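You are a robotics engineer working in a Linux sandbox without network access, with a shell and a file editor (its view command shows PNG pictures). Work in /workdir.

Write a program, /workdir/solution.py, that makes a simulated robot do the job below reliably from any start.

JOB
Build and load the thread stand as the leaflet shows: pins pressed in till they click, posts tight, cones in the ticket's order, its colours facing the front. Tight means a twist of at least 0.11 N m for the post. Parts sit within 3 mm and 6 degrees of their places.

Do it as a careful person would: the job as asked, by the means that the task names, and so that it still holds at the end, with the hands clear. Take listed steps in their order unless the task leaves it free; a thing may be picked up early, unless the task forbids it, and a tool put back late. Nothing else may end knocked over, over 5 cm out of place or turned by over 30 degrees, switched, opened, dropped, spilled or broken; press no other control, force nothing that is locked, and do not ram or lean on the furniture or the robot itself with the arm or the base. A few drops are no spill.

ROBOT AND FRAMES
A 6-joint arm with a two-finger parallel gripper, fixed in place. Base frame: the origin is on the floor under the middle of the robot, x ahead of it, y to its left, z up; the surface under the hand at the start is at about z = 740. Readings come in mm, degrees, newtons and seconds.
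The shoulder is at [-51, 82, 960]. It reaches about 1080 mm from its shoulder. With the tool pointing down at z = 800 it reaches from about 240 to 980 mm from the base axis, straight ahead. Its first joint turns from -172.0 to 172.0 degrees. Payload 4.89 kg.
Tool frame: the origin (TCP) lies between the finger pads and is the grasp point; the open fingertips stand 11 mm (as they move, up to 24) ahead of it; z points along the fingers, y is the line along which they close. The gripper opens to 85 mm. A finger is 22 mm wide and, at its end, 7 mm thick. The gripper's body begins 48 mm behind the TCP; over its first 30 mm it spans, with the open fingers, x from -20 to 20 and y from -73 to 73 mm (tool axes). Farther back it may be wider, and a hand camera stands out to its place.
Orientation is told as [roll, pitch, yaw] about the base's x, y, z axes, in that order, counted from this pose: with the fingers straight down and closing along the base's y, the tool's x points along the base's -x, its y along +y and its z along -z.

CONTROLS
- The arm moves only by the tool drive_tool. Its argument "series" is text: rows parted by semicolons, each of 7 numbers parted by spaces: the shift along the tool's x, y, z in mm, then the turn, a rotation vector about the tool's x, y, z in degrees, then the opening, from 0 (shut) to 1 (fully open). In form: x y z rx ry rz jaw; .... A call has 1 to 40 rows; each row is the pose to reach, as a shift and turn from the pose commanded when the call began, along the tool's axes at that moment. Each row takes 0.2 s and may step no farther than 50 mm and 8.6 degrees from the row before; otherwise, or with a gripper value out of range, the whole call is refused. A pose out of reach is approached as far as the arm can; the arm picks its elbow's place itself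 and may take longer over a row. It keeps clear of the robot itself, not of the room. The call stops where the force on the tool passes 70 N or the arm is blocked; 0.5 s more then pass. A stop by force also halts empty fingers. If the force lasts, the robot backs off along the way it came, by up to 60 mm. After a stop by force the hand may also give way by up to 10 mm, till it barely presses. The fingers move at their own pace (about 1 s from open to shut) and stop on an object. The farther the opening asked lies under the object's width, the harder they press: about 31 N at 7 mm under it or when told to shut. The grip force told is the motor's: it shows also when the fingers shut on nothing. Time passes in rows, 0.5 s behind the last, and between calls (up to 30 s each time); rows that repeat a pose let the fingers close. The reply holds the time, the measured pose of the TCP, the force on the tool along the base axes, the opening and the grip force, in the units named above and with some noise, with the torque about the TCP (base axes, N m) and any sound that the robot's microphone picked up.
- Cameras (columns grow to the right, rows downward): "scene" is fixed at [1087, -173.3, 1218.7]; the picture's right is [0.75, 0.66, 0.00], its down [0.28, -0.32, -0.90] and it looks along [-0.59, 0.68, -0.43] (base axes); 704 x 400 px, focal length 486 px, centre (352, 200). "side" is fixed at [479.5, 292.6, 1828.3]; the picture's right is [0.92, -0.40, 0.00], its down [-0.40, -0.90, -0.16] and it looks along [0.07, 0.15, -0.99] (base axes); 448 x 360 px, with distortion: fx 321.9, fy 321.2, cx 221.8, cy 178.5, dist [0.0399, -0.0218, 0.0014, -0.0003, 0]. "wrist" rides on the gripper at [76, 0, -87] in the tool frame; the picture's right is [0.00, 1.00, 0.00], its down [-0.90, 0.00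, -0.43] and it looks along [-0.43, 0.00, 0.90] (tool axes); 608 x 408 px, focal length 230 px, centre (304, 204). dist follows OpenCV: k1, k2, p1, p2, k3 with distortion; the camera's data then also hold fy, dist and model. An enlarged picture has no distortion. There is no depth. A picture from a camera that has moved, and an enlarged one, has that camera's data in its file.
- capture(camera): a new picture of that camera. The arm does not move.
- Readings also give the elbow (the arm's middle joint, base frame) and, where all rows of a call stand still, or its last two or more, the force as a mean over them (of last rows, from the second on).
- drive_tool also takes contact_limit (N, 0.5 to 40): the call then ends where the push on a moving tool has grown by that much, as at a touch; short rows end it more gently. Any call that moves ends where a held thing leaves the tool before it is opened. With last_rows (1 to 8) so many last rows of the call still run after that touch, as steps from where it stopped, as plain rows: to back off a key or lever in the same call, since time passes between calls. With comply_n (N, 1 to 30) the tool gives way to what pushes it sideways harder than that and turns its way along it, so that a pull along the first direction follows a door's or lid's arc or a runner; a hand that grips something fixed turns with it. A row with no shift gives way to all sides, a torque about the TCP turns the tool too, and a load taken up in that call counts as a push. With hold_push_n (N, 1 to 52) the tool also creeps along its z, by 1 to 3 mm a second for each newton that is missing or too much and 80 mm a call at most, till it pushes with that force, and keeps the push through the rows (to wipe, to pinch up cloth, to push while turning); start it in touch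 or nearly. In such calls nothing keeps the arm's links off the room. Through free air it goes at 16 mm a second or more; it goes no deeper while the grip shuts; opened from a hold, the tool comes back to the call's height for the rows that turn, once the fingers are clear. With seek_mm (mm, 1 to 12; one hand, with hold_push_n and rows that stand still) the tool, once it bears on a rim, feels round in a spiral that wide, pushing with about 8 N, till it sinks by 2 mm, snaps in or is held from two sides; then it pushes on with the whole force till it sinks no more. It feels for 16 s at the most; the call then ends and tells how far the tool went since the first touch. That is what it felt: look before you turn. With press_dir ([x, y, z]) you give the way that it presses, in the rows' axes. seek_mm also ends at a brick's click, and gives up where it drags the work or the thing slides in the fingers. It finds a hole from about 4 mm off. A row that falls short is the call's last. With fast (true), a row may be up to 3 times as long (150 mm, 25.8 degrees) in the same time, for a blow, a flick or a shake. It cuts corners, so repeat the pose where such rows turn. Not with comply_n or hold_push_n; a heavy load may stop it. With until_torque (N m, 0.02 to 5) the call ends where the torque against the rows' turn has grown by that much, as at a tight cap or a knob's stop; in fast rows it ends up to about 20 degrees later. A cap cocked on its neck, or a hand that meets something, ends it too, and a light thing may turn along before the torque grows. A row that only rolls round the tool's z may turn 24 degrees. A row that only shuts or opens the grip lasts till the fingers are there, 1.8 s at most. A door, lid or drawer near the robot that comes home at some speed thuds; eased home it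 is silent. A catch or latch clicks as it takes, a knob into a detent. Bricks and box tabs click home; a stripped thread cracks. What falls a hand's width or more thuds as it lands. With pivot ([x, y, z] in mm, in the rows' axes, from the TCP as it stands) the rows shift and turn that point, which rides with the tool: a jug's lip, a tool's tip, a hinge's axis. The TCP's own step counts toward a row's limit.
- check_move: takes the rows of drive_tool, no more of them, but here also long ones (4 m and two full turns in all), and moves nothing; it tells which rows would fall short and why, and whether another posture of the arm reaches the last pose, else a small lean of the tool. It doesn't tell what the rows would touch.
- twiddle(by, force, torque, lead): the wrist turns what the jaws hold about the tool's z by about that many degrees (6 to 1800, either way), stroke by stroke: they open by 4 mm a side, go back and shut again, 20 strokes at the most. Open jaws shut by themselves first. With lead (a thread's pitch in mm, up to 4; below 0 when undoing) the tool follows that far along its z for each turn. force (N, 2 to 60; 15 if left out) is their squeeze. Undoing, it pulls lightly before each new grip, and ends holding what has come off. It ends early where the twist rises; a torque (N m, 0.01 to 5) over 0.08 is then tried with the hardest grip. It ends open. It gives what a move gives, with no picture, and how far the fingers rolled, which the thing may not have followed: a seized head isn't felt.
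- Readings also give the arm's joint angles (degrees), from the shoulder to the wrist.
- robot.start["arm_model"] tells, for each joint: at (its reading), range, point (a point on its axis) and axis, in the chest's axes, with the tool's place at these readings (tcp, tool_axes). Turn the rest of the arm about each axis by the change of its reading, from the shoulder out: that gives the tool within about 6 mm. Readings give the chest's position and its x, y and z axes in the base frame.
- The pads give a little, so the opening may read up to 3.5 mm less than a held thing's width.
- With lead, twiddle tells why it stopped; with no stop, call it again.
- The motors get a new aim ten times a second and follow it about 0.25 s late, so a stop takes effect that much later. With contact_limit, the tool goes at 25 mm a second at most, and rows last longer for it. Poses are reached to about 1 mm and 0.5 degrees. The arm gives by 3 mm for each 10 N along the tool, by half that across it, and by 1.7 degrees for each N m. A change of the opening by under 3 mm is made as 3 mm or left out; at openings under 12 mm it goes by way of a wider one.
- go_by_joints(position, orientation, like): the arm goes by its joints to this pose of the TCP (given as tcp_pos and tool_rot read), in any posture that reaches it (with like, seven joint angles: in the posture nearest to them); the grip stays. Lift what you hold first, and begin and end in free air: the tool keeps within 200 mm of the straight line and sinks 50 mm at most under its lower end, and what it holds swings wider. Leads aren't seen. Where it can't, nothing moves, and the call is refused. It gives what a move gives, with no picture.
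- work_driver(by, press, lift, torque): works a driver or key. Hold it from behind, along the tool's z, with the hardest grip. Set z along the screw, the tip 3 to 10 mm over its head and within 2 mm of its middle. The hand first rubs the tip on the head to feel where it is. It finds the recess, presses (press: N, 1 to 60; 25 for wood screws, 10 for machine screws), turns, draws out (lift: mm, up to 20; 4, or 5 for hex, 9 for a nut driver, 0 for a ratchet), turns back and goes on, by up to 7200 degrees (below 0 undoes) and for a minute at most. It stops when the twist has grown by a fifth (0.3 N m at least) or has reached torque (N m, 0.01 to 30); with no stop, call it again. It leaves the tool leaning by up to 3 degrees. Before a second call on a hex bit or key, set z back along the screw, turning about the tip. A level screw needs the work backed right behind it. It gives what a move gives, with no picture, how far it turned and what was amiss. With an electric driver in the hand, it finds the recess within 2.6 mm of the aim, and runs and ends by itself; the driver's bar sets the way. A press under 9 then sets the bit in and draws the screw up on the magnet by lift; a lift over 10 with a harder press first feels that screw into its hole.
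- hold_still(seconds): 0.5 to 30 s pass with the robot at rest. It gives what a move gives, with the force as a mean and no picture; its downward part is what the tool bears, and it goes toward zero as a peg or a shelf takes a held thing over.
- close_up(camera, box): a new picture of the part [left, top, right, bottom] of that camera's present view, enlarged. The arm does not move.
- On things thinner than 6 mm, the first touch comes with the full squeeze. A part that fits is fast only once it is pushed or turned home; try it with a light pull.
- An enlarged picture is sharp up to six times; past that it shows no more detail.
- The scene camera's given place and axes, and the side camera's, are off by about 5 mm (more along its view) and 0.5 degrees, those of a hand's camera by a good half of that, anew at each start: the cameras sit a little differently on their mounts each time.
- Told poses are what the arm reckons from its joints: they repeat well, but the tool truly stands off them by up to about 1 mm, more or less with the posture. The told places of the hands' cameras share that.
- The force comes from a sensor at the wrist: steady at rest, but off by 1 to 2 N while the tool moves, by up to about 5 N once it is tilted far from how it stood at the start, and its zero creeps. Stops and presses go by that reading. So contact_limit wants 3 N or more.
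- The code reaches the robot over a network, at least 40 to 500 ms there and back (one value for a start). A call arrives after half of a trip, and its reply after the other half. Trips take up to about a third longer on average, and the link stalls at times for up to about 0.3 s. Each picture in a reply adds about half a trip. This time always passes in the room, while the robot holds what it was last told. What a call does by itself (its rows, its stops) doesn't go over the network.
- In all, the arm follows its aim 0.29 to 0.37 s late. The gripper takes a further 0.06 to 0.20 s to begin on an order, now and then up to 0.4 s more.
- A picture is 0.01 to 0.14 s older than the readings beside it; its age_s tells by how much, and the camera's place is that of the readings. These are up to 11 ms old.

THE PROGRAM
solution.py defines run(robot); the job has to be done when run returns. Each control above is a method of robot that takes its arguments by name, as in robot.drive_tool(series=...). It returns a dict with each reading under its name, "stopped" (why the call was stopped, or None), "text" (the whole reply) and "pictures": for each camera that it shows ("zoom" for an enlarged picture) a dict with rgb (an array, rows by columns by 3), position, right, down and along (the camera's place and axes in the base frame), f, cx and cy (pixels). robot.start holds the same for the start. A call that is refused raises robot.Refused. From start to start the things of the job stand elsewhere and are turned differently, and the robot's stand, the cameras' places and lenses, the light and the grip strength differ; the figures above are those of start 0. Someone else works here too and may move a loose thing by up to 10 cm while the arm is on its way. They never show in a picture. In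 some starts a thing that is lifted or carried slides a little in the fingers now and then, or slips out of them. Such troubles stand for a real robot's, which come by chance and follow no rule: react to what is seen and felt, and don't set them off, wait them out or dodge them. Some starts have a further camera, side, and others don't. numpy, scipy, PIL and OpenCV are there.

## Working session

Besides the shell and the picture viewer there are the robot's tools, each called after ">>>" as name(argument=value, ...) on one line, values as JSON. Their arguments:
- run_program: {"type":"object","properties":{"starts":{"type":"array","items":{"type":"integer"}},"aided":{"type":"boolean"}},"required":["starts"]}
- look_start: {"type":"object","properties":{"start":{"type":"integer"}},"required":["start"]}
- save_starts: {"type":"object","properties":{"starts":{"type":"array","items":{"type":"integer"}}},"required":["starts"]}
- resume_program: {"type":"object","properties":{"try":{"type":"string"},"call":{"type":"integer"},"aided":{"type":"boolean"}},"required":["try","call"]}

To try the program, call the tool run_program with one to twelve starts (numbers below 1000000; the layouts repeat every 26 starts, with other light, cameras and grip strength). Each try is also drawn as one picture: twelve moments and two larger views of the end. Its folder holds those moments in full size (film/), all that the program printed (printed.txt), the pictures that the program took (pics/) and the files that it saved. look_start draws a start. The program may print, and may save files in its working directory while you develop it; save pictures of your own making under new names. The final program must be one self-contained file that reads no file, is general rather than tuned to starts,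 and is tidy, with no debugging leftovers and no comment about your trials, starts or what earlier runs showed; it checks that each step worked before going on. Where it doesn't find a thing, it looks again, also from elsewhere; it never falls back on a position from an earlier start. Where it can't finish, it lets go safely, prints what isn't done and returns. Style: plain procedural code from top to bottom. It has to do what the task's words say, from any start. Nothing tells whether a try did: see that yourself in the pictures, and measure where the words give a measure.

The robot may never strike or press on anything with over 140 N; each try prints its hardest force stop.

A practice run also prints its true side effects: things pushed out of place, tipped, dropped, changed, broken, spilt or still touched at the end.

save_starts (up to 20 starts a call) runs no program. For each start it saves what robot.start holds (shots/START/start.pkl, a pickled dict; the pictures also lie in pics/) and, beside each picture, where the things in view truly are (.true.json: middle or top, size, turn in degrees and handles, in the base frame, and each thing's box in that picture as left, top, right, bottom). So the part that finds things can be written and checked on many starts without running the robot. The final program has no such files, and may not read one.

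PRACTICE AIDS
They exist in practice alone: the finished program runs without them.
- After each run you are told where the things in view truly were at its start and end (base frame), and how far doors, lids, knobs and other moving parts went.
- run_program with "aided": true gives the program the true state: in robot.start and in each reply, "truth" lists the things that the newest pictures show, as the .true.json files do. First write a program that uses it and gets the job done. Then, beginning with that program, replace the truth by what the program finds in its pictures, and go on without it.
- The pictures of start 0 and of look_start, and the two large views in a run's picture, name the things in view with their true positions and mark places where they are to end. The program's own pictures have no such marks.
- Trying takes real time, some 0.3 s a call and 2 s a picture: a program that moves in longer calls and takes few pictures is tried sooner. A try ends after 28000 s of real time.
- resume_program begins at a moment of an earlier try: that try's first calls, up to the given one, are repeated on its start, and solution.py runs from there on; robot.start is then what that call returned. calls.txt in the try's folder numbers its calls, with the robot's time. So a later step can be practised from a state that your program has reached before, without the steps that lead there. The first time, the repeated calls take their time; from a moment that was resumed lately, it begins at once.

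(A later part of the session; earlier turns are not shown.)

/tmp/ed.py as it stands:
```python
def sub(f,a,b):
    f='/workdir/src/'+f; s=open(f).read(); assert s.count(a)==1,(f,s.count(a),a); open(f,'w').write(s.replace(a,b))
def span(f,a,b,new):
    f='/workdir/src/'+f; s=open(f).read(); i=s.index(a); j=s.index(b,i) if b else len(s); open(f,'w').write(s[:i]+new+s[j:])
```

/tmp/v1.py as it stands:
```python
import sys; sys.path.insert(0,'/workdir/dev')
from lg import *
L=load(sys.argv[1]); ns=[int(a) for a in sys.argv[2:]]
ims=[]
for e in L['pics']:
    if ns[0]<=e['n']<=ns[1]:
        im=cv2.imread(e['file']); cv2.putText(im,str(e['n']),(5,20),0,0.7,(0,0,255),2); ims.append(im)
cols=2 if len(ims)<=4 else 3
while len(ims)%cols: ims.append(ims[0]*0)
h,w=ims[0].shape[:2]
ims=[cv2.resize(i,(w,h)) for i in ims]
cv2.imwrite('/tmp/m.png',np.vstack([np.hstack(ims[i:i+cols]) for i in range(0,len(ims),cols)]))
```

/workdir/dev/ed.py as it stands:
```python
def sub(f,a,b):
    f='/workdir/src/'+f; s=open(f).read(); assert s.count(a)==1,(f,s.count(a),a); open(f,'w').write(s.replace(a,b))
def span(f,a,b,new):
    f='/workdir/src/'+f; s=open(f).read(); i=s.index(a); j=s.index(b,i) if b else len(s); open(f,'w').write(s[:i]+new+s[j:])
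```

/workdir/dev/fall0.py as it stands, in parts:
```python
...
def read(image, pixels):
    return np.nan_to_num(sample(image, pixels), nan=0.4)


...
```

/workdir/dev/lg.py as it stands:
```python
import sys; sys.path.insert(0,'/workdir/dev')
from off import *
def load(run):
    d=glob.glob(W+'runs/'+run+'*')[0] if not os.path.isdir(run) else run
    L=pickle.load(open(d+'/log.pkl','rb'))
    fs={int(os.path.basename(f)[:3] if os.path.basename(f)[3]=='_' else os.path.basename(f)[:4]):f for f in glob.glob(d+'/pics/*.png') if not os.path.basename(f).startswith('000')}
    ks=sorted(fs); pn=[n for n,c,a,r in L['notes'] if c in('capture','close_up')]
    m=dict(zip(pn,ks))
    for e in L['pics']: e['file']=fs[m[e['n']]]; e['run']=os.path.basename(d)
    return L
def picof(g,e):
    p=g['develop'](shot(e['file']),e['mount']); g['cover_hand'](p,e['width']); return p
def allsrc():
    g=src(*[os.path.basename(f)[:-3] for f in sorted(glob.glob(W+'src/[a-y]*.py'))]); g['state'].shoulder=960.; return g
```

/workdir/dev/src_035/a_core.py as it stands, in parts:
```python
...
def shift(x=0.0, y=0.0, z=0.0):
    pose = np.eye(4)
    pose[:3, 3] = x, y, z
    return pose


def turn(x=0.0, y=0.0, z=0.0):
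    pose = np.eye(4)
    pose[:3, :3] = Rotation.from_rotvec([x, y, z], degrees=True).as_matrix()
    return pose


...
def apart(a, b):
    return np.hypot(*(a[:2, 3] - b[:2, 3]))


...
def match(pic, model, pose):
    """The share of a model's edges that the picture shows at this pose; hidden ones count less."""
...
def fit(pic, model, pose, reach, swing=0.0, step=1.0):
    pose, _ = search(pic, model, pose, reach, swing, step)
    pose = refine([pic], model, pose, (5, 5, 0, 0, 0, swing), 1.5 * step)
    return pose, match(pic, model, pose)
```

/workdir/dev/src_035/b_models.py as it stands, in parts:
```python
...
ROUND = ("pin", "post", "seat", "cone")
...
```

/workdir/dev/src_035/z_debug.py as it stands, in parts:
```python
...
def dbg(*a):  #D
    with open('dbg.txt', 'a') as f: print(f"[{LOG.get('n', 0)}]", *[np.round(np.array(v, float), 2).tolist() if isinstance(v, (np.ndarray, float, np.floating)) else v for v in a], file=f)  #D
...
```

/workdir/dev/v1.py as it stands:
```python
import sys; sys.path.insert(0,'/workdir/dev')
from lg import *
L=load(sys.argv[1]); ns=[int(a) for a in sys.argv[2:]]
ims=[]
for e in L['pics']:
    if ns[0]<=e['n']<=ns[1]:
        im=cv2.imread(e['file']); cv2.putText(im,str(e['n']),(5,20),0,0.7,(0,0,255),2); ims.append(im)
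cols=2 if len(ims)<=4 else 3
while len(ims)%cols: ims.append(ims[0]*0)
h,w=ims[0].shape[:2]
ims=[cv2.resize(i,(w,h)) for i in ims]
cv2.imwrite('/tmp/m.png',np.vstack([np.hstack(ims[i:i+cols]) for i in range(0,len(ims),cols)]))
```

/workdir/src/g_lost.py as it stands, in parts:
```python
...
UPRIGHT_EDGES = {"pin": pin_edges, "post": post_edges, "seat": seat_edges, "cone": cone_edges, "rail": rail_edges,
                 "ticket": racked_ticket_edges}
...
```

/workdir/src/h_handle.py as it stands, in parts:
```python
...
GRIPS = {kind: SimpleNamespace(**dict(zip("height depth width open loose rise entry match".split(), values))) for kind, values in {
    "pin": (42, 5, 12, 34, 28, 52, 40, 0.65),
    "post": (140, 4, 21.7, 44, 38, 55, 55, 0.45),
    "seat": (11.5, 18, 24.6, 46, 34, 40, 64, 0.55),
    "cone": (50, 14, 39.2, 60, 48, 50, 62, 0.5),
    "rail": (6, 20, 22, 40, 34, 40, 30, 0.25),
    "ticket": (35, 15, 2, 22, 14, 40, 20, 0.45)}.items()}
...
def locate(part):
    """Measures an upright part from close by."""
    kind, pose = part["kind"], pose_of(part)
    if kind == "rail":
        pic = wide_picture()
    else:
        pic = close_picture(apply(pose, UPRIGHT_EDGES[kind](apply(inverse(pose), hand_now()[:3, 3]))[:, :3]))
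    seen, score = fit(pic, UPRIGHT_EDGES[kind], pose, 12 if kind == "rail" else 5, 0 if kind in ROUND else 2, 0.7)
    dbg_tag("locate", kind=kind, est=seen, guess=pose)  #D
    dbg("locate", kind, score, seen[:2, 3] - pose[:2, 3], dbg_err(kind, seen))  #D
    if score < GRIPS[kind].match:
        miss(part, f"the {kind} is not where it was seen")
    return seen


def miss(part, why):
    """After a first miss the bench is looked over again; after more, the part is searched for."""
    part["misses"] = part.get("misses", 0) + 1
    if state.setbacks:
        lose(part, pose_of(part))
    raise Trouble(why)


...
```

View /tmp/m.png

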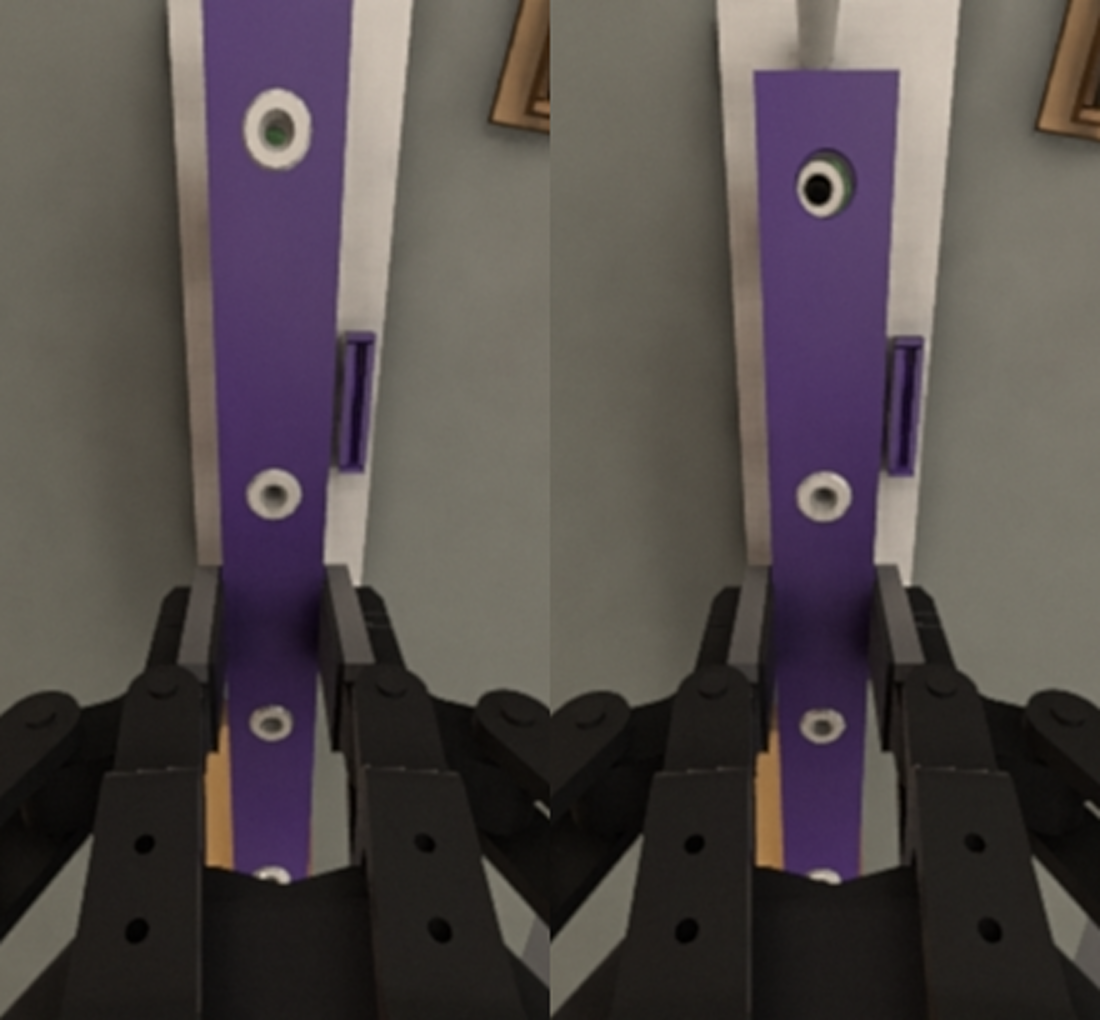

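```bash
cd /workdir && sed -n '120,225p' src/a_core.py; grep -h "locate rail" runs/0[23]*/dbg.txt | awk '{print $4}' | sort -n | tr '\n' ' '; echo;  grep -h "locate ticket" runs/0[23]*/dbg.txt | awk '{print $4}' | sort -n | tr '\n' ' '; sed -n '1,110p' src/c_detect.py
```

```text
    spread = np.arccos(np.clip(level / max(np.hypot(eye[0] - x, eye[1] - y), 1.0), -0.9, 0.9))
    ends = [[(x + r * np.cos(a), y + r * np.sin(a), z) for r, z in ((r0, z0), (r1, z1))]
            for a in (facing + spread, facing - spread)]
    return np.vstack([line(*ends[0], contrast, count), line(*ends[1][::-1], contrast, count)])


def outline(eye, x0, x1, y0, y1, top, foot, contrast, pitch=10.0):
    """A box's outline: sides that face the eye count at the height foot, the others at top."""
    sides = [((x0, y0), (x1, y0), eye[1] < y0), ((x1, y0), (x1, y1), eye[0] > x1),
             ((x1, y1), (x0, y1), eye[1] > y1), ((x0, y1), (x0, y0), eye[0] < x0)]
    return np.vstack([line((*a, foot if near else top), (*b, foot if near else top), contrast,
                           int(np.clip(np.hypot(b[0] - a[0], b[1] - a[1]) / pitch, 6, 16))) for a, b, near in sides])


def moved_model(model, pose):
    """The model of a thing that stands at this pose in another frame."""
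    def edges(eye):
        rows = model(apply(inverse(pose), eye))
        return np.hstack([apply(pose, rows[:, :3]), rows[:, 3:6] @ pose[:3, :3].T, rows[:, 6:]])
    return edges


def lay_out(pic, model, pose):
    """A model's points, their pixels, the edges' normals in the picture, and the contrasts."""
    rows = model(apply(inverse(pose), pic["eye"][:3, 3]))
    pixels = project(pic, apply(pose, rows[:, :3]))
    along = project(pic, apply(pose, rows[:, :3] + 0.1 * rows[:, 3:6])) - pixels
    normals = along[:, ::-1] * [1, -1] / np.maximum(np.linalg.norm(along, axis=1, keepdims=True), 1e-9)
    return rows[:, :3], pixels, normals, rows[:, 6:]


def strength(image, pixels, normals, contrast, width):
    """The colour step across each edge sample, as a share of the step expected."""
    step = np.nan_to_num(sample(image, pixels + width * normals) - sample(image, pixels - width * normals))
    size = (contrast ** 2).sum(-1)
    return np.where(size > 0, (step * contrast).sum(-1) / np.maximum(size, 1e-9), np.linalg.norm(step, axis=-1) / 0.2)


def agreement(image, pixels, normals, contrast, width):
    return np.clip(strength(image, pixels, normals, contrast, width), -1, 1)


def pixel_size(pic, pose):
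    return max(apply(inverse(pic["eye"]), pose[:3, 3])[2], 60.0) / pic["f"]


def search(pic, model, pose, reach, swing=0.0, step=1.0):
    """The best match among poses up to reach mm and swing degrees from this one, in its own plane."""
    width = max(1.2, step / pixel_size(pic, pose))
    image = cv2.GaussianBlur(pic["log"], (0, 0), 0.5 * width)
    ticks = np.arange(-reach, reach + step / 2, step)
    offsets = np.array([(x, y, 0) for x in ticks for y in ticks])
    extent = np.linalg.norm(lay_out(pic, model, pose)[0][:, :2], axis=1).max()
    best = (-1.0, pose)
    for angle in np.linspace(-swing, swing, 1 + 2 * int(np.ceil(np.radians(swing) * extent / step / 1.5))):
        turned = pose @ turn(z=angle)
        points, _, normals, contrast = lay_out(pic, model, turned)
        scores = agreement(image, project(pic, apply(turned, points + offsets[:, None])), normals, contrast, width).mean(1)
        if scores.max() > best[0]:
            best = (scores.max(), turned @ shift(*offsets[scores.argmax()]))
    return best[1], best[0]


def snap(pic, model, pose, reach):
    """Model points with the edge pixels found within reach mm of them, their normals and weights."""
    points, pixels, normals, contrast = lay_out(pic, model, pose)
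    half = max(2.0, reach / pixel_size(pic, pose))
    ticks = np.arange(-half, half + 0.1, 0.25)
    image = cv2.GaussianBlur(pic["log"], (0, 0), 0.8)
    slope = strength(image, pixels + ticks[:, None, None] * normals, normals, contrast, 1.0)
    peak = slope.argmax(0)
    weights = np.clip(slope.max(0) * 1.5, 0, 1) * (peak > 0) * (peak < len(ticks) - 1) * (sample(pic["clear"], pixels) > 0.5)
    return points, pixels + ticks[peak, None] * normals, normals, weights


def refine(pics, model, pose, slack, reach=1.5):
    """Fit a pose to the edges. slack: how far it may shift and turn along its own six axes."""
    slack = np.array(slack, float)
    free = np.flatnonzero(slack)
    change = np.zeros(6)

    def misfit(values):
        change[free] = values
        moved = pose @ twist(change)
        return np.concatenate([weights * ((project(pic, apply(moved, points)) - pixels) * normals).sum(1)
                               for pic, (points, pixels, normals, weights) in zip(pics, found)] + [values / slack[free]])

    for near in (reach, reach / 2, reach / 3):
        found = [snap(pic, model, pose @ twist(change), near) for pic in pics]
        change[free] = least_squares(misfit, change[free].copy(), loss="soft_l1", f_scale=0.5).x
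    return pose @ twist(change)


def match(pic, model, pose):
    """The share of a model's edges that the picture shows at this pose; hidden ones count less."""
    _, pixels, normals, contrast = lay_out(pic, model, pose)
    width = max(1.5, 0.6 / pixel_size(pic, pose))
    shown = sample(pic["clear"], pixels) > 0.5
    scores = agreement(cv2.GaussianBlur(pic["log"], (0, 0), 0.5 * width), pixels, normals, contrast, width)
    return scores[shown].sum() / (shown.sum() + 0.3 * (~shown).sum())


def fit(pic, model, pose, reach, swing=0.0, step=1.0):
    pose, _ = search(pic, model, pose, reach, swing, step)
    pose = refine([pic], model, pose, (5, 5, 0, 0, 0, swing), 1.5 * step)
    return pose, match(pic, model, pose)
0.12 0.47 0.5 0.51 0.51 0.52 0.52 0.53 0.54 0.54 0.54 0.54 0.55 0.55 0.55 0.57 0.57 0.57 0.6 0.6 0.6 0.6 0.61 0.61 0.62 0.63 0.63 0.63 0.64 0.64 0.64 0.65 0.66 0.66 0.66 0.66 0.67 0.68 0.7 0.73 0.77 0.79 0.79 
0.72 0.73 0.73 0.73 0.74 0.74 0.74 0.76 0.76 0.76 0.76 0.76 0.77 0.77 0.77 0.77 0.77 0.77 0.77 0.78 0.78 0.78 0.78 0.78 0.79 0.79 0.79 0.8 0.8 0.8 0.8 0.8 0.81 0.81 0.81 0.82 0.84 # ---------------------------------------------------------------- finding things in wide pictures

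CELL = 2.0
CAMERA = shift(76, 0, -87) @ turn(y=-25.47) @ turn(z=90)


def cover_hand(pic, opening):
    """Notes which pixels show the room and not the hand."""
    clear = np.ones(pic["log"].shape[:2], np.uint8)
    for bead in np.vstack([finger_beads(opening), [(0, 0, -66, 20), (0, -15, -66, 20), (0, 15, -66, 20)]]):
        local = apply(inverse(CAMERA), bead[:3])
        if local[2] > 20:
            middle = pic["centre"] + pic["f"] * local[:2] / local[2]
            size = pic["f"] * (bead[3] + 2) * np.linalg.norm(local) / local[2] ** 2
            cv2.circle(clear, tuple(int(v) for v in middle), int(size), 0, -1)
    pic["clear"] = clear.astype(np.float32)


def in_view(pic, points):
    """Whether the picture shows these places well: steeply from above and not behind the hand."""
    away = points - pic["eye"][:3, 3]
    steep = np.linalg.norm(away[..., :2], axis=-1) < -1.2 * away[..., 2]
    return steep & (sample(pic["clear"], project(pic, points)) > 0.99)


def plan_view(pic, z):
    """The picture laid flat on the level z: each cell's place, colour against the table's, and validity."""
    ticks = np.arange(-1.2, 1.2, CELL / (pic["eye"][2, 3] - TABLE)) * (pic["eye"][2, 3] - TABLE)
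    x, y = np.meshgrid(ticks + pic["eye"][0, 3], ticks + pic["eye"][1, 3])
    places = np.dstack([x, y, 0 * x + z])
    valid = in_view(pic, places)
    colours = np.nan_to_num(sample(pic["log"], project(pic, places)))
    if "table" not in pic:
        shown = colours[valid]
        pic["table"] = np.median(shown[shown.mean(1) < np.percentile(shown.mean(1), 70)], axis=0)
    return places, (colours - pic["table"]) * valid[..., None], valid


def is_white(tint):
    return (tint.min(-1) > 0.25) & (np.ptp(tint, axis=-1) < 0.3)


def is_wood(tint):
    return (tint[..., 0] - tint[..., 1] > 0.15) & (tint[..., 1] - tint[..., 2] > 0.1) & (tint[..., 1] - tint[..., 2] < 0.62)


def is_purple(tint):
    return (tint[..., 2] - tint[..., 1] > 0.28) & (tint[..., 0] - tint[..., 1] > 0.08)


def is_black(tint):
    return (tint.max(-1) < -0.3) & (np.ptp(tint, axis=-1) < 0.25)


def peaks(scores, least, spacing):
    """Rows and columns of the local maxima over least, best first."""
    scores, found = scores.copy(), []
    while scores.max() > least and len(found) < 8:
        y, x = np.unravel_index(scores.argmax(), scores.shape)
        found.append((y, x))
        cv2.circle(scores, (int(x), int(y)), int(spacing / CELL), -1.0, -1)
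    return found


def disc_mean(image, outer, inner=-1.0):
    ticks = np.arange(-int(outer / CELL) - 1, int(outer / CELL) + 2) * CELL
    radius = np.hypot(*np.meshgrid(ticks, ticks))
    kernel = ((radius <= outer) & (radius > inner)).astype(np.float32)
    return cv2.filter2D(image.astype(np.float32), -1, kernel / kernel.sum())


def find_boxes(pic, colour, z, length, width, least):
    """Rough poses of rectangles of this colour and size on the level z."""
    places, tint, _ = plan_view(pic, z)
    mask = colour(tint).astype(np.float32)
    size = len(mask)
    inner = (int(length / CELL) | 1, int(width / CELL) | 1)
    outer = (inner[0] + 8, inner[1] + 8)
    rim = np.prod(outer) / np.prod(inner)
    best, angles = np.zeros_like(mask), np.zeros_like(mask)
    for angle in np.arange(0, 180, 3.0 if length > 300 else 6.0):
        rotation = cv2.getRotationMatrix2D((size / 2, size / 2), angle, 1)
        turned = cv2.warpAffine(mask, rotation, (size, size))
        within = cv2.blur(turned, inner)
        scores = within - (rim * cv2.blur(turned, outer) - within) / (rim - 1)
        scores = cv2.warpAffine(scores, rotation, (size, size), flags=cv2.WARP_INVERSE_MAP | cv2.INTER_LINEAR)
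        angles[scores > best] = angle
        best = np.maximum(best, scores)
    return [shift(*places[cell][:2], TABLE) @ turn(z=angles[cell]) for cell in peaks(best, least, length / 2)]


def find_bases(pic):
    return [shift(z=BASE_HEIGHT) @ pose @ turn(z=way) @ shift(y=9)
            for pose in find_boxes(pic, is_white, TABLE + BASE_HEIGHT, 340, 98, 0.45) for way in (0, 180)]


def find_holders(pic):
    return find_boxes(pic, is_wood, TABLE + 26, 200, 104, 0.45)


def find_stands(pic):
    return find_boxes(pic, is_wood, TABLE + 8, 80, 40, 0.35)


def find_rails(pic):
    return find_boxes(pic, is_purple, TABLE + 9, 326, 24, 0.45)


def find_seats(pic):
    places, tint, _ = plan_view(pic, TABLE + 4)
```

```bash
cd /workdir && python3 - <<'E'
import sys; sys.path.insert(0,'dev')
from ed import *
sub('h_handle.py','''    if score < GRIPS[kind].match:
        miss(''','''    rivals = [] if kind in ROUND else [match(pic, UPRIGHT_EDGES[kind], seen @ shift(side * x)) for x in range(6, 120, 2) for side in (1, -1)]
    if score < max([GRIPS[kind].match] + rivals):
        miss(''')
sub('h_handle.py','"""Measures an upright part from close by."""','"""Measures an upright part from close by. A long one that has been moved along itself still matches in part."""')
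sub('h_handle.py','40, 34, 40, 30, 0.25)','40, 34, 40, 30, 0.33)')
E
cat > /tmp/c.py <<'E'
import sys,time; sys.path.insert(0,'/workdir/dev')
from lg import *
g=allsrc(); st=g['state']; g['dbg']=lambda *a:0
globals().update({k:v for k,v in g.items() if not k.startswith('__')})
rng=np.random.default_rng(0)
for kind in ('rail','ticket'):
  marg=[];bad=0;tot=0
  for d in sorted(glob.glob(W+'runs/03[0568]_*')+glob.glob(W+'runs/022_*')):
    if not os.path.exists(d+'/log.pkl'): continue
    L=load(d)
    for e in L['pics']:
        if e.get('tag')=='locate' and e['kind']==kind:
            pic=picof(g,e); E=UPRIGHT_EDGES[kind]
            def loc(pose):
                seen,score=fit(pic,E,pose,12 if kind=='rail' else 5,2,0.7)
                return seen,score,max(match(pic,E,seen@shift(s*x)) for x in range(6,120,2) for s in (1,-1))
            seen,score,riv=loc(e['guess']); marg.append((round(score,2),round(riv,2)))
            if score<0.33: continue
            for k in range(3):
                dx=rng.choice([-1,1])*rng.choice([62,rng.uniform(8,100),rng.uniform(8,40)]); dy=rng.normal(0,6)
                s2,sc,r=loc(seen@shift(dx,dy)@turn(z=rng.normal(0,1.5))); tot+=1
                if sc>=max(r,GRIPS[kind].match) and apart(s2,seen)>2: bad+=1; print('missed',kind,round(dx),round(dy),round(sc,2),round(r,2),round(apart(s2,seen)))
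  print(kind,'bad',bad,'of',tot,'margins',sorted(round(a-b,2) for a,b in marg))
E
time python3 /tmp/c.py
```

```text
rail bad 0 of 96 margins [np.float64(-0.03), np.float64(0.04), np.float64(0.04), np.float64(0.07), np.float64(0.09), np.float64(0.09), np.float64(0.09), np.float64(0.09), np.float64(0.09), np.float64(0.09), np.float64(0.09), np.float64(0.09), np.float64(0.09), np.float64(0.1), np.float64(0.1), np.float64(0.1), np.float64(0.1), np.float64(0.1), np.float64(0.1), np.float64(0.1), np.float64(0.1), np.float64(0.1), np.float64(0.1), np.float64(0.1), np.float64(0.11), np.float64(0.11), np.float64(0.11), np.float64(0.11), np.float64(0.12), np.float64(0.12), np.float64(0.2), np.float64(0.25), np.float64(0.25)]
ticket bad 0 of 84 margins [np.float64(0.12), np.float64(0.12), np.float64(0.13), np.float64(0.13), np.float64(0.13), np.float64(0.14), np.float64(0.14), np.float64(0.14), np.float64(0.14), np.float64(0.14), np.float64(0.15), np.float64(0.15), np.float64(0.15), np.float64(0.15), np.float64(0.15), np.float64(0.15), np.float64(0.16), np.float64(0.16), np.float64(0.16), np.float64(0.16), np.float64(0.16), np.float64(0.16), np.float64(0.17), np.float64(0.17), np.float64(0.18), np.float64(0.19), np.float64(0.19), np.float64(0.19)]
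real	1m15.621s
user	1m10.029s
sys	0m3.856s
```

```bash
cd /workdir && python3 - <<'E'
import sys; sys.path.insert(0,'dev')
from ed import *
sub('h_handle.py','if score < max([GRIPS[kind].match] + rivals):','if score < GRIPS[kind].match or score + 0.02 < max(rivals, default=0):')
E
python3 build.py; cat dev/rep.py
```

```text
2035 lines
"short report of aided runs: troubles, ticket lean, final truth in the base frame"
import sys; sys.path.insert(0,'/workdir/dev')
from lg import *
for d in sorted(glob.glob(W+'runs/'+sys.argv[1]+'*')):
    print(os.path.basename(d), open(d+'/printed.txt').read().strip().replace('Trying again: ','').replace('\n',' | ')[:400])
    if os.path.exists(d+'/dbg.txt'):
        ls=[l for l in open(d+'/dbg.txt')]
        print('   lean',[(l.split('[')[2].split(',')[3],l.split()[-1].split('t')[-1]) for l in ls if 'ticket lean [' in l],'moved',sum('BASE MOVED' in l for l in ls))
```

>>> run_program(starts=[49,75,42,50,46,48], aided=true)

```text
start 49: the program ran to its end; ended at 902 s after 296 calls; force stops 0; side effects: none; picture: runs/044_start49/film.png
truly, at the start (base frame, mm): cone seat middle [428.0, 411.0, 751.0], turned 124.0 degrees; embroidery cone middle [864.0, 142.0, 783.0], turned -57.0 degrees; cone seat middle [281.0, 777.0, 751.0], turned 152.0 degrees; embroidery cone middle [990.0, 443.0, 783.0], turned -32.0 degrees; cone seat middle [506.0, 605.0, 751.0], turned 15.0 degrees; embroidery cone middle [648.0, 257.0, 783.0], turned -45.0 degrees; cone seat middle [615.0, 370.0, 751.0], turned 65.0 degrees; embroidery cone middle [948.0, 269.0, 783.0], turned -7.0 degrees; guide rail middle [784.0, 564.0, 746.0], turned -49.0 degrees; colour ticket middle [750.0, 282.0, 772.0], turned -47.0 degrees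; spool pin middle [453.0, 813.0, 788.0], turned -59.0 degrees; spool pin middle [479.0, 770.0, 788.0], turned -59.0 degrees; spool pin middle [505.0, 728.0, 788.0], turned -59.0 degrees; spool pin middle [531.0, 685.0, 788.0], turned -59.0 degrees; post middle [513.0, 831.0, 826.0], turned -59.0 degrees; post middle [574.0, 728.0, 826.0], turned -59.0 degrees
truly, at the end (base frame, mm): cone seat middle [635.0, 554.0, 771.0], turned 154.0 degrees; embroidery cone middle [634.0, 554.0, 808.0], turned -117.0 degrees; cone seat middle [766.0, 422.0, 771.0], turned -179.0 degrees; embroidery cone middle [1028.0, 490.0, 783.0], turned -33.0 degrees; cone seat middle [722.0, 466.0, 771.0], turned 0.0 degrees; embroidery cone middle [648.0, 257.0, 783.0], turned -45.0 degrees; cone seat middle [678.0, 510.0, 771.0], turned 65.0 degrees; embroidery cone middle [948.0, 269.0, 783.0], turned -7.0 degrees; guide rail middle [784.0, 564.0, 746.0], turned -49.0 degrees; colour ticket middle [750.0, 282.0, 772.0], turned -47.0 degrees; spool pin middle [634.0, 554.0, 783.0], turned -75.0 degrees; spool pin middle [678.0, 510.0, 783.0], turned -136.0 degrees; spool pin middle [722.0, 466.0, 783.0], turned -135.0 degrees; spool pin middle [766.0, 422.0, 783.0], turned -105.0 degrees; post middle [595.0, 593.0, 843.0], turned -58.0 degrees; post middle [804.0, 383.0, 843.0], turned -57.0 degrees
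Trying again: the cone is not where it was seen
Trying again: the cone is not where it was seen
Not done: cones, rail, ticket (the cone lies where the fingers cannot get at it).

start 75: the program ran to its end; ended at 1024 s after 383 calls; force stops 0; side effects: none; picture: runs/044_start75/film.png
truly, at the start (base frame, mm): cone seat middle [428.0, 411.0, 751.0], turned 124.0 degrees; embroidery cone middle [864.0, 142.0, 783.0], turned -57.0 degrees; cone seat middle [281.0, 777.0, 751.0], turned 152.0 degrees; embroidery cone middle [990.0, 443.0, 783.0], turned -32.0 degrees; cone seat middle [506.0, 605.0, 751.0], turned 15.0 degrees; embroidery cone middle [648.0, 257.0, 783.0], turned -45.0 degrees; cone seat middle [615.0, 370.0, 751.0], turned 65.0 degrees; embroidery cone middle [948.0, 269.0, 783.0], turned -7.0 degrees; guide rail middle [784.0, 564.0, 746.0], turned -49.0 degrees; colour ticket middle [750.0, 282.0, 772.0], turned -47.0 degrees; spool pin middle [453.0, 813.0, 788.0], turned -59.0 degrees; spool pin middle [479.0, 770.0, 788.0], turned -59.0 degrees; spool pin middle [505.0, 728.0, 788.0], turned -59.0 degrees; spool pin middle [531.0, 685.0, 788.0], turned -59.0 degrees; post middle [513.0, 831.0, 826.0], turned -59.0 degrees; post middle [574.0, 728.0, 826.0], turned -59.0 degrees
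truly, at the end (base frame, mm): cone seat middle [634.0, 554.0, 771.0], turned 79.0 degrees; embroidery cone middle [635.0, 554.0, 808.0], turned -116.0 degrees; cone seat middle [766.0, 422.0, 771.0], turned -178.0 degrees; embroidery cone middle [679.0, 510.0, 808.0], turned -2.0 degrees; cone seat middle [722.0, 466.0, 771.0], turned 15.0 degrees; embroidery cone middle [723.0, 466.0, 808.0], turned -1.0 degrees; cone seat middle [678.0, 509.0, 771.0], turned 65.0 degrees; embroidery cone middle [766.0, 421.0, 808.0], turned -37.0 degrees; guide rail middle [700.0, 488.0, 916.0], turned 135.0 degrees; colour ticket middle [668.0, 457.0, 784.0], turned -45.0 degrees; spool pin middle [634.0, 553.0, 783.0], turned -75.0 degrees; spool pin middle [678.0, 509.0, 783.0], turned -135.0 degrees; spool pin middle [722.0, 466.0, 783.0], turned -135.0 degrees; spool pin middle [766.0, 422.0, 783.0], turned -105.0 degrees; post middle [595.0, 592.0, 843.0], turned -58.0 degrees; post middle [804.0, 383.0, 843.0], turned -57.0 degrees
Done.

start 42: the program ran to its end; ended at 1088 s after 401 calls; force stops 0; side effects: none; picture: runs/044_start42/film.png
truly, at the start (base frame, mm): cone seat middle [428.0, 442.0, 751.0], turned -26.0 degrees; embroidery cone middle [866.0, 52.0, 783.0], turned 48.0 degrees; cone seat middle [289.0, 567.0, 751.0], turned -106.0 degrees; embroidery cone middle [916.0, 308.0, 783.0], turned -7.0 degrees; cone seat middle [587.0, 368.0, 751.0], turned 28.0 degrees; embroidery cone middle [816.0, 220.0, 783.0], turned -21.0 degrees; cone seat middle [521.0, 403.0, 751.0], turned 123.0 degrees; embroidery cone middle [1015.0, 284.0, 783.0], turned -13.0 degrees; guide rail middle [788.0, 499.0, 746.0], turned -33.0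 degrees; colour ticket middle [635.0, 210.0, 772.0], turned -33.0 degrees; spool pin middle [389.0, 665.0, 788.0], turned -52.0 degrees; spool pin middle [420.0, 625.0, 788.0], turned -52.0 degrees; spool pin middle [450.0, 586.0, 788.0], turned -52.0 degrees; spool pin middle [481.0, 546.0, 788.0], turned -52.0 degrees; post middle [446.0, 690.0, 826.0], turned -52.0 degrees; post middle [519.0, 595.0, 826.0], turned -52.0 degrees
truly, at the end (base frame, mm): cone seat middle [634.0, 483.0, 771.0], turned -41.0 degrees; embroidery cone middle [635.0, 482.0, 808.0], turned -12.0 degrees; cone seat middle [678.0, 440.0, 771.0], turned -106.0 degrees; embroidery cone middle [679.0, 440.0, 808.0], turned 35.0 degrees; cone seat middle [766.0, 351.0, 771.0], turned 73.0 degrees; embroidery cone middle [722.0, 396.0, 808.0], turned 24.0 degrees; cone seat middle [723.0, 395.0, 771.0], turned 137.0 degrees; embroidery cone middle [766.0, 351.0, 808.0], turned -88.0 degrees; guide rail middle [700.0, 417.0, 916.0], turned 135.0 degrees; colour ticket middle [667.0, 383.0, 784.0], turned -45.0 degrees; spool pin middle [634.0, 483.0, 783.0], turned -75.0 degrees; spool pin middle [678.0, 439.0, 783.0], turned -121.0 degrees; spool pin middle [722.0, 395.0, 783.0], turned 15.0 degrees; spool pin middle [766.0, 352.0, 783.0], turned -120.0 degrees; post middle [595.0, 522.0, 843.0], turned -41.0 degrees; post middle [805.0, 313.0, 843.0], turned -34.0 degrees
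Trying again: the post slipped out of the fingers
Done.

start 50: the program ran to its end; ended at 1102 s after 423 calls; force stops 0; side effects: none; picture: runs/044_start50/film.png
truly, at the start (base frame, mm): cone seat middle [510.0, 836.0, 751.0], turned -71.0 degrees; embroidery cone middle [758.0, 106.0, 783.0], turned 79.0 degrees; cone seat middle [272.0, 659.0, 751.0], turned 147.0 degrees; embroidery cone middle [790.0, 324.0, 783.0], turned -15.0 degrees; cone seat middle [382.0, 536.0, 751.0], turned -25.0 degrees; embroidery cone middle [715.0, 203.0, 783.0], turned -46.0 degrees; cone seat middle [498.0, 391.0, 751.0], turned 85.0 degrees; embroidery cone middle [821.0, 170.0, 783.0], turned 72.0 degrees; guide rail middle [695.0, 606.0, 746.0], turned -44.0 degrees; colour ticket middle [654.0, 284.0, 772.0], turned -54.0 degrees; spool pin middle [335.0, 757.0, 788.0], turned -42.0 degrees; spool pin middle [372.0, 723.0, 788.0], turned -42.0 degrees; spool pin middle [409.0, 689.0, 788.0], turned -42.0 degrees; spool pin middle [446.0, 655.0, 788.0], turned -42.0 degrees; post middle [387.0, 791.0, 826.0], turned -42.0 degrees; post middle [476.0, 710.0, 826.0], turned -42.0 degrees
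truly, at the end (base frame, mm): cone seat middle [695.0, 422.0, 771.0], turned -119.0 degrees; embroidery cone middle [563.0, 554.0, 808.0], turned 18.0 degrees; cone seat middle [651.0, 466.0, 771.0], turned 164.0 degrees; embroidery cone middle [607.0, 510.0, 808.0], turned -89.0 degrees; cone seat middle [607.0, 510.0, 771.0], turned -26.0 degrees; embroidery cone middle [652.0, 466.0, 808.0], turned -91.0 degrees; cone seat middle [564.0, 554.0, 771.0], turned 115.0 degrees; embroidery cone middle [696.0, 422.0, 808.0], turned 132.0 degrees; guide rail middle [629.0, 488.0, 916.0], turned 135.0 degrees; colour ticket middle [597.0, 457.0, 784.0], turned -45.0 degrees; spool pin middle [564.0, 554.0, 783.0], turned -91.0 degrees; spool pin middle [607.0, 510.0, 783.0], turned -121.0 degrees; spool pin middle [651.0, 466.0, 783.0], turned -87.0 degrees; spool pin middle [695.0, 422.0, 783.0], turned -105.0 degrees; post middle [525.0, 593.0, 843.0], turned -38.0 degrees; post middle [734.0, 383.0, 843.0], turned -41.0 degrees
Trying again: the pin slipped out of the fingers
Trying again: the seat is not where it was seen
Done.

start 46: the program ran to its end; ended at 1158 s after 410 calls; force stops 0; side effects: none; picture: runs/044_start46/film.png
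truly, at the start (base frame, mm): cone seat middle [286.0, 474.0, 751.0], turned -140.0 degrees; embroidery cone middle [737.0, 151.0, 783.0], turned -55.0 degrees; cone seat middle [476.0, 373.0, 751.0], turned 154.0 degrees; embroidery cone middle [783.0, 280.0, 783.0], turned -70.0 degrees; cone seat middle [453.0, 292.0, 751.0], turned -69.0 degrees; embroidery cone middle [648.0, 212.0, 783.0], turned 140.0 degrees; cone seat middle [360.0, 398.0, 751.0], turned 58.0 degrees; embroidery cone middle [828.0, 195.0, 783.0], turned -81.0 degrees; guide rail middle [473.0, 453.0, 746.0], turned 134.0 degrees; colour ticket middle [557.0, 241.0, 772.0], turned -62.0 degrees; spool pin middle [330.0, 735.0, 788.0], turned -43.0 degrees; spool pin middle [367.0, 700.0, 788.0], turned -43.0 degrees; spool pin middle [403.0, 666.0, 788.0], turned -43.0 degrees; spool pin middle [440.0, 632.0, 788.0], turned -43.0 degrees; post middle [382.0, 768.0, 826.0], turned -43.0 degrees; post middle [470.0, 687.0, 826.0], turned -43.0 degrees
truly, at the end (base frame, mm): cone seat middle [616.0, 431.0, 771.0], turned -140.0 degrees; embroidery cone middle [528.0, 518.0, 808.0], turned -115.0 degrees; cone seat middle [660.0, 387.0, 771.0], turned 124.0 degrees; embroidery cone middle [572.0, 475.0, 808.0], turned -115.0 degrees; embroidery cone middle [616.0, 431.0, 808.0], turned 95.0 degrees; cone seat middle [572.0, 474.0, 771.0], turned -2.0 degrees; embroidery cone middle [660.0, 387.0, 808.0], turned -20.0 degrees; guide rail middle [594.0, 453.0, 916.0], turned -45.0 degrees; colour ticket middle [560.0, 420.0, 784.0], turned -45.0 degrees; spool pin middle [528.0, 518.0, 783.0], turned -90.0 degrees; spool pin middle [572.0, 475.0, 783.0], turned -135.0 degrees; spool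 pin middle [616.0, 431.0, 783.0], turned 31.0 degrees; spool pin middle [660.0, 387.0, 783.0], turned -105.0 degrees; post middle [489.0, 557.0, 843.0], turned -42.0 degrees; post middle [699.0, 349.0, 843.0], turned -42.0 degrees; thread stand base middle [588.0, 447.0, 756.0], turned -45.0 degrees
Trying again: the seat is not where it was seen
Done.

start 48: the program ran to its end; ended at 1045 s after 384 calls; force stops 0; side effects: none; picture: runs/044_start48/film.png
truly, at the start (base frame, mm): cone seat middle [391.0, 418.0, 751.0], turned 61.0 degrees; embroidery cone middle [799.0, 195.0, 783.0], turned -75.0 degrees; cone seat middle [320.0, 700.0, 751.0], turned -95.0 degrees; embroidery cone middle [884.0, 353.0, 783.0], turned -80.0 degrees; cone seat middle [519.0, 375.0, 751.0], turned -164.0 degrees; embroidery cone middle [714.0, 216.0, 783.0], turned -55.0 degrees; cone seat middle [426.0, 514.0, 751.0], turned 100.0 degrees; embroidery cone middle [828.0, 288.0, 783.0], turned 24.0 degrees; guide rail middle [683.0, 573.0, 746.0], turned -43.0 degrees; colour ticket middle [561.0, 282.0, 772.0], turned -63.0 degrees; spool pin middle [385.0, 802.0, 788.0], turned -51.0 degrees; spool pin middle [417.0, 763.0, 788.0], turned -51.0 degrees; spool pin middle [449.0, 725.0, 788.0], turned -51.0 degrees; spool pin middle [481.0, 686.0, 788.0], turned -51.0 degrees; post middle [441.0, 828.0, 826.0], turned -51.0 degrees; post middle [518.0, 736.0, 826.0], turned -51.0 degrees
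truly, at the end (base frame, mm): cone seat middle [564.0, 554.0, 771.0], turned 106.0 degrees; embroidery cone middle [563.0, 554.0, 808.0], turned -150.0 degrees; cone seat middle [695.0, 423.0, 771.0], turned -125.0 degrees; embroidery cone middle [607.0, 510.0, 808.0], turned -35.0 degrees; cone seat middle [607.0, 510.0, 771.0], turned -164.0 degrees; embroidery cone middle [651.0, 466.0, 808.0], turned -100.0 degrees; cone seat middle [651.0, 467.0, 771.0], turned 128.0 degrees; embroidery cone middle [695.0, 423.0, 808.0], turned 84.0 degrees; guide rail middle [629.0, 488.0, 916.0], turned -45.0 degrees; colour ticket middle [597.0, 457.0, 784.0], turned -45.0 degrees; spool pin middle [563.0, 554.0, 783.0], turned -91.0 degrees; spool pin middle [607.0, 510.0, 782.0], turned -120.0 degrees; spool pin middle [651.0, 466.0, 783.0], turned 16.0 degrees; spool pin middle [695.0, 422.0, 783.0], turned 1.0 degrees; post middle [524.0, 592.0, 843.0], turned -56.0 degrees; post middle [734.0, 383.0, 843.0], turned -42.0 degrees
Trying again: the seat is not where it was seen
Done.
```

```bash
cd /workdir && tail -18 runs/044_start49/dbg.txt | cut -c1-170; python3 - <<'E'
import sys; sys.path.insert(0,'/workdir/dev')
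from lg import *
L=load('044_start49')
for e in L['pics'][-18:]:
    c=[t['centre'] for t in e['truth'] if t['name']=='embroidery cone' and t['centre'][0]>975]
    print(e['n'],e.get('tag'),c,np.round(e['hand'][:3,3]))
E
python3 dev/v1.py 044_start49 250 276
```

```text
[258]     drive_tool stopped in row 24..as far along as the tool got [] [634.7, 554.4, 829.3] [0.0, 1.1, -0.5] 39.2
[258] touch 0.1 [0.12, -0.27] [0.0, 1.1, -0.5]
[260] cones [0.7, 0.59, 0.08]
[263] cones [0.56, 0.71, 0.09]
[263] grasp cone 10.43 (np.float64(59.9098394695314), 42, 0)
[266] locate cone 0.22 [3.1, 5.74] e[-34.1, -39.3, -0.5]t0/0
[266] TROUBLE the cone is not where it was seen
[266] cones [0.56, 0.71, 0.09]
[269] cones [0.55, 0.7, 0.09]
[269] grasp cone 10.43 (np.float64(59.9098394695314), 42, 0)
[272] locate cone 0.14 [-0.53, -0.27] e[-37.7, -45.4, -0.5]t0/0
[272] TROUBLE the cone is not where it was seen
[277] base 0.85 0.86 [-0.15, -0.18, -0.06]
[286] found cone 0.89e[0.9, 0.6, 1.5]t3/0 0.89e[0.7, 0.4, 1.8]t3/0 0.54e[-0.6, -0.8, -6.2]t173/0
[294] found cone 0.98e[0.7, 0.3, 1.2]t4/0 0.56e[-0.1, -0.2, -8.2]t173/0 0.49e[20.9, 12.8, -22.8]t95/0
[294] upright 0.7 739.54 e[1.5, 1.4, -1.0]t0/0
[294] grasp cone -inf None
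[294] FAILED the cone lies where the fingers cannot get at it
243 None [[990.0, 443.0, 783.0]] [711. 246. 961.]
246 None [[990.0, 443.0, 783.0]] [ 885.  164. 1010.]
249 locate [[990.0, 443.0, 783.0]] [865. 143. 854.]
257 None [[990.0, 443.0, 783.0]] [634. 554. 892.]
263 None [[990.0, 443.0, 783.0]] [ 831.  377. 1010.]
266 locate [[1028.0, 490.0, 783.0]] [986. 437. 850.]
269 None [[1028.0, 490.0, 783.0]] [ 834.  369. 1011.]
272 locate [[1028.0, 490.0, 783.0]] [986. 437. 851.]
275 None [[1028.0, 490.0, 783.0]] [ 816.  371. 1050.]
277 None [[1028.0, 490.0, 783.0]] [ 722.  510. 1050.]
280 None [[1028.0, 490.0, 783.0]] [ 852.  340. 1000.]
282 None [[1028.0, 490.0, 783.0]] [ 883.  257. 1000.]
284 None [[1028.0, 490.0, 783.0]] [ 822.  404. 1000.]
286 search [[1028.0, 490.0, 783.0]] [754. 512. 999.]
288 None [[1028.0, 490.0, 783.0]] [ 843.  361. 1000.]
290 None [[1028.0, 490.0, 783.0]] [ 876.  279. 1000.]
292 None [[1028.0, 490.0, 783.0]] [ 814.  418. 1000.]
294 confirm [[1028.0, 490.0, 783.0]] [ 747.  521. 1000.]
```

View /tmp/m.png

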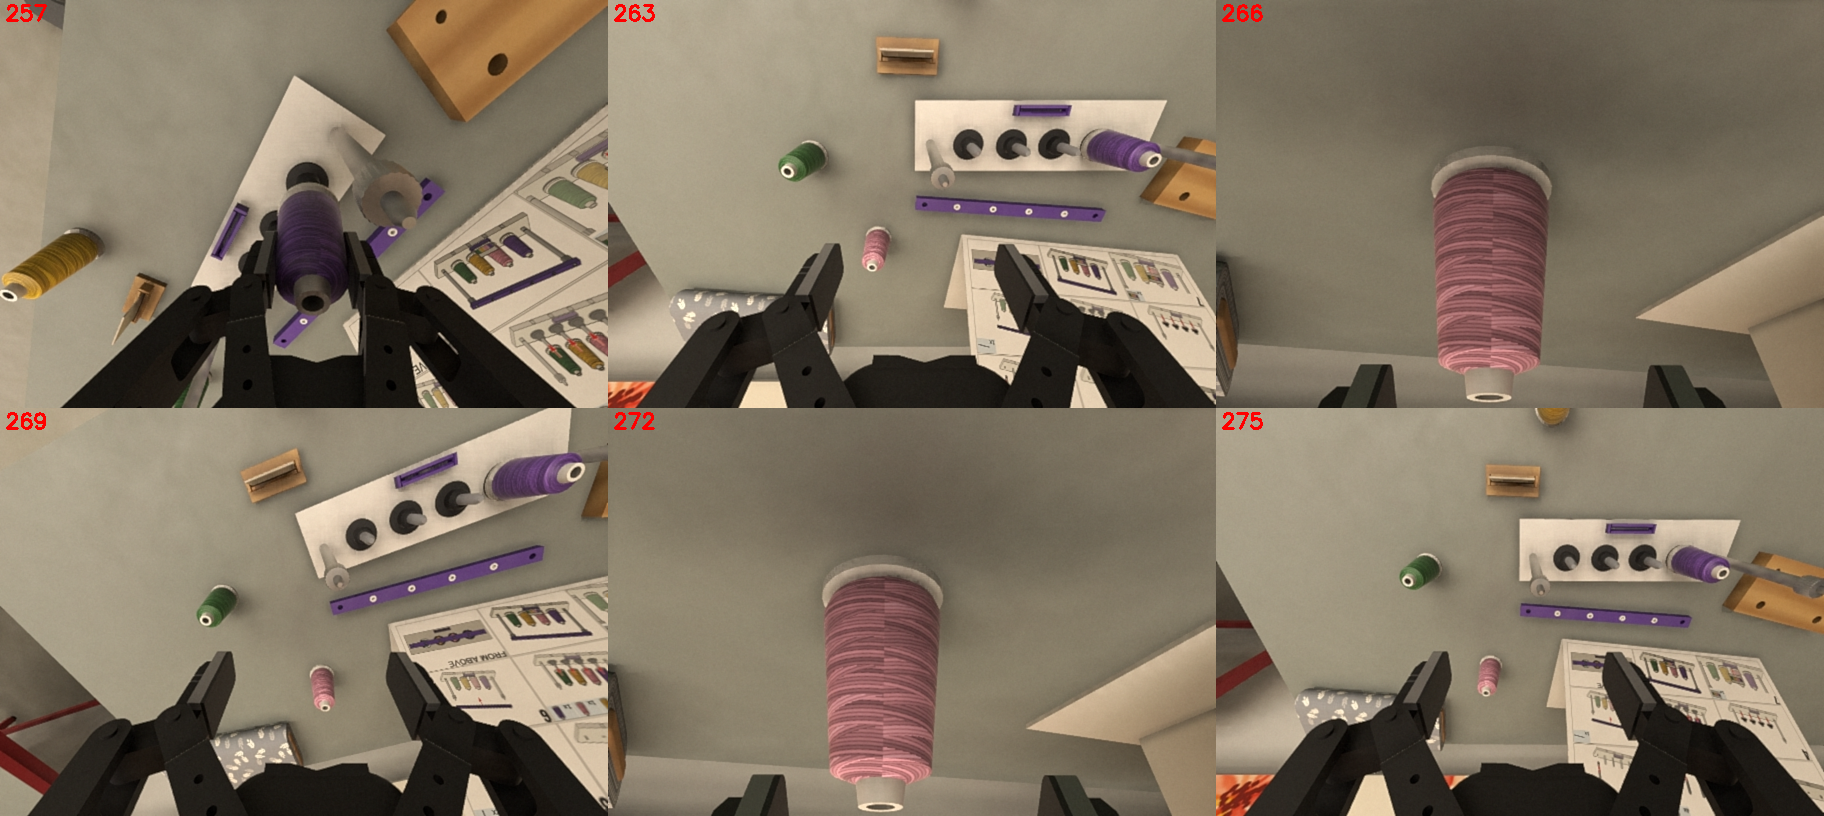

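```bash
cd /workdir && python3 - <<'E'
import pickle,numpy as np
for s in (0,5,23):
    S=pickle.load(open(f'shots/{s}/start.pkl','rb')); m=S['arm_model']
    print(s,S['chest position'],S['chest axes'], str(m)[:900] if s==0 else str(m)[:260])
E
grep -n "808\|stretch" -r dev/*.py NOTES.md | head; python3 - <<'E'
import sys; sys.path.insert(0,'/workdir/dev')
from lg import *
# all moves by 'someone' seen in aided logs
for d in sorted(glob.glob(W+'runs/0[2-4]*/dbg.txt')):
    ls=open(d).read().splitlines()
    for i,l in enumerate(ls):
        if 'not where it was seen' in l and 'locate' in ls[i-1] and ' e[' in ls[i-1]:
            v=eval(ls[i-1].split(' e')[-1].split('t')[0]); print(d.split('/')[-2][:3]+d.split('start')[1][:3].strip('/'),ls[i-1].split()[2],round(np.hypot(*v[:2])),end='; ')
E
```

```text
0 [-0.1, -0.2, 960.0] [[1.0, 0.0, 0.0], [0.0, 1.0, 0.0], [0.0, 0.0, 1.0]] {'at': [53.33, 3.79, 0.0, 94.96, 98.71, 90.03, 53.36], 'range': [[-170.0, 170.0], [-95.0, 112.0], [0.0, 0.0], [2.0, 164.0], [-66.0, 273.0], [-170.0, 170.0], [-175.0, 175.0]], 'point': [[60.0, 0.0, 0.0], [-50.7, 82.4, 0.0], [-50.7, 82.4, 0.0], [71.2, 26.7, 424.1], [302.6, 337.5, 364.4], [200.7, 413.3, 364.4], [260.4, 493.4, 264.3]], 'axis': [[0.0, 0.0, 1.0], [-0.8021, 0.5972, 0.0], [0.0, 0.0, 0.0], [-0.8021, 0.5972, 0.0], [0.8021, -0.5972, 0.0], [-0.5972, -0.8021, 0.0007], [-0.0001, -0.0008, -1.0]], 'slides': [False, False, False, False, False, False, False], 'tcp': [260.4, 493.3, 122.3], 'tool_axes': [[-1.0, 0.0005, 0.0001], [0.0005, 1.0, -0.0008], [-0.0001, -0.0008, -1.0]]}
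5 [-0.1, 0.0, 960.0] [[1.0, 0.0, 0.0], [0.0, 1.0, 0.0], [0.0, 0.0, 1.0]] {'at': [76.74, 17.24, 0.0, 85.1, 102.35, 89.99, 76.72], 'range': [[-170.0, 170.0], [-95.0, 112.0], [0.0, 0.0], [2.0, 164.0], [-66.0, 273.0], [-170.0, 170.0], [-175.0, 175.0]], 'point': [[60.0, 0.0, 0.0], [-74.3, 31.6, 0.0], [-74.3, 31.6, 0.0], [82.1, 124.2, 40
23 [-0.1, -0.0, 960.1] [[1.0, 0.0, 0.0], [0.0, 1.0, 0.0], [0.0, 0.0, 1.0]] {'at': [43.77, -13.87, 0.0, 115.45, 101.62, 89.96, 43.69], 'range': [[-170.0, 170.0], [-95.0, 112.0], [0.0, 0.0], [2.0, 164.0], [-66.0, 273.0], [-170.0, 170.0], [-175.0, 175.0]], 'point': [[60.0, 0.0, 0.0], [-35.5, 99.7, 0.0], [-35.5, 99.7, 0.0], [-18.4, -65.4
dev/e4.py:31:        if stretch(post*[1,1,0]+[0,0,940], tilt(yaw,t))<808: break
dev/e5.py:27:        r=robot.check_move(series=" ".join("%.2f"%v for v in list(d)+list(w)+[1])); print(stretch(p,R), r["text"][:400])
dev/e8.py:9:        while stretch(p, rot(45))>800: p[:2] -= 10*(p[:2]-[60,0])/np.linalg.norm(p[:2]-[60,0])
dev/final_1.py:738:    """How far the arm is stretched for this pose, and its last joint's angle."""
dev/final_1.py:745:    stretch, last = arm_strain(pose)
dev/final_1.py:746:    return 260 < stretch < 800 and abs(last) < 155 and lowest(wrist_beads(pose)) > TABLE + 15
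dev/lib0.py:57:def stretch(p, R):
dev/lib0.py:85:        if stretch([P[0],P[1],z], tilt(yaw,t))<808: break
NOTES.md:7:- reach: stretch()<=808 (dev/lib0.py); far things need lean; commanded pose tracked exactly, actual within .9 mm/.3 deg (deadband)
02256 cone 81; 02359 seat 58; 02360 seat 54; 03582 rail 79; 03583 seat 77; 03585 seat 72; 03689 cone 66; 03690 seat 85; 03691 seat 62; 03693 cone 72; 03823 seat 67; 04446 seat 55; 04448 seat 102; 04449 cone 52; 04449 cone 59; 04450 seat 56; 
```

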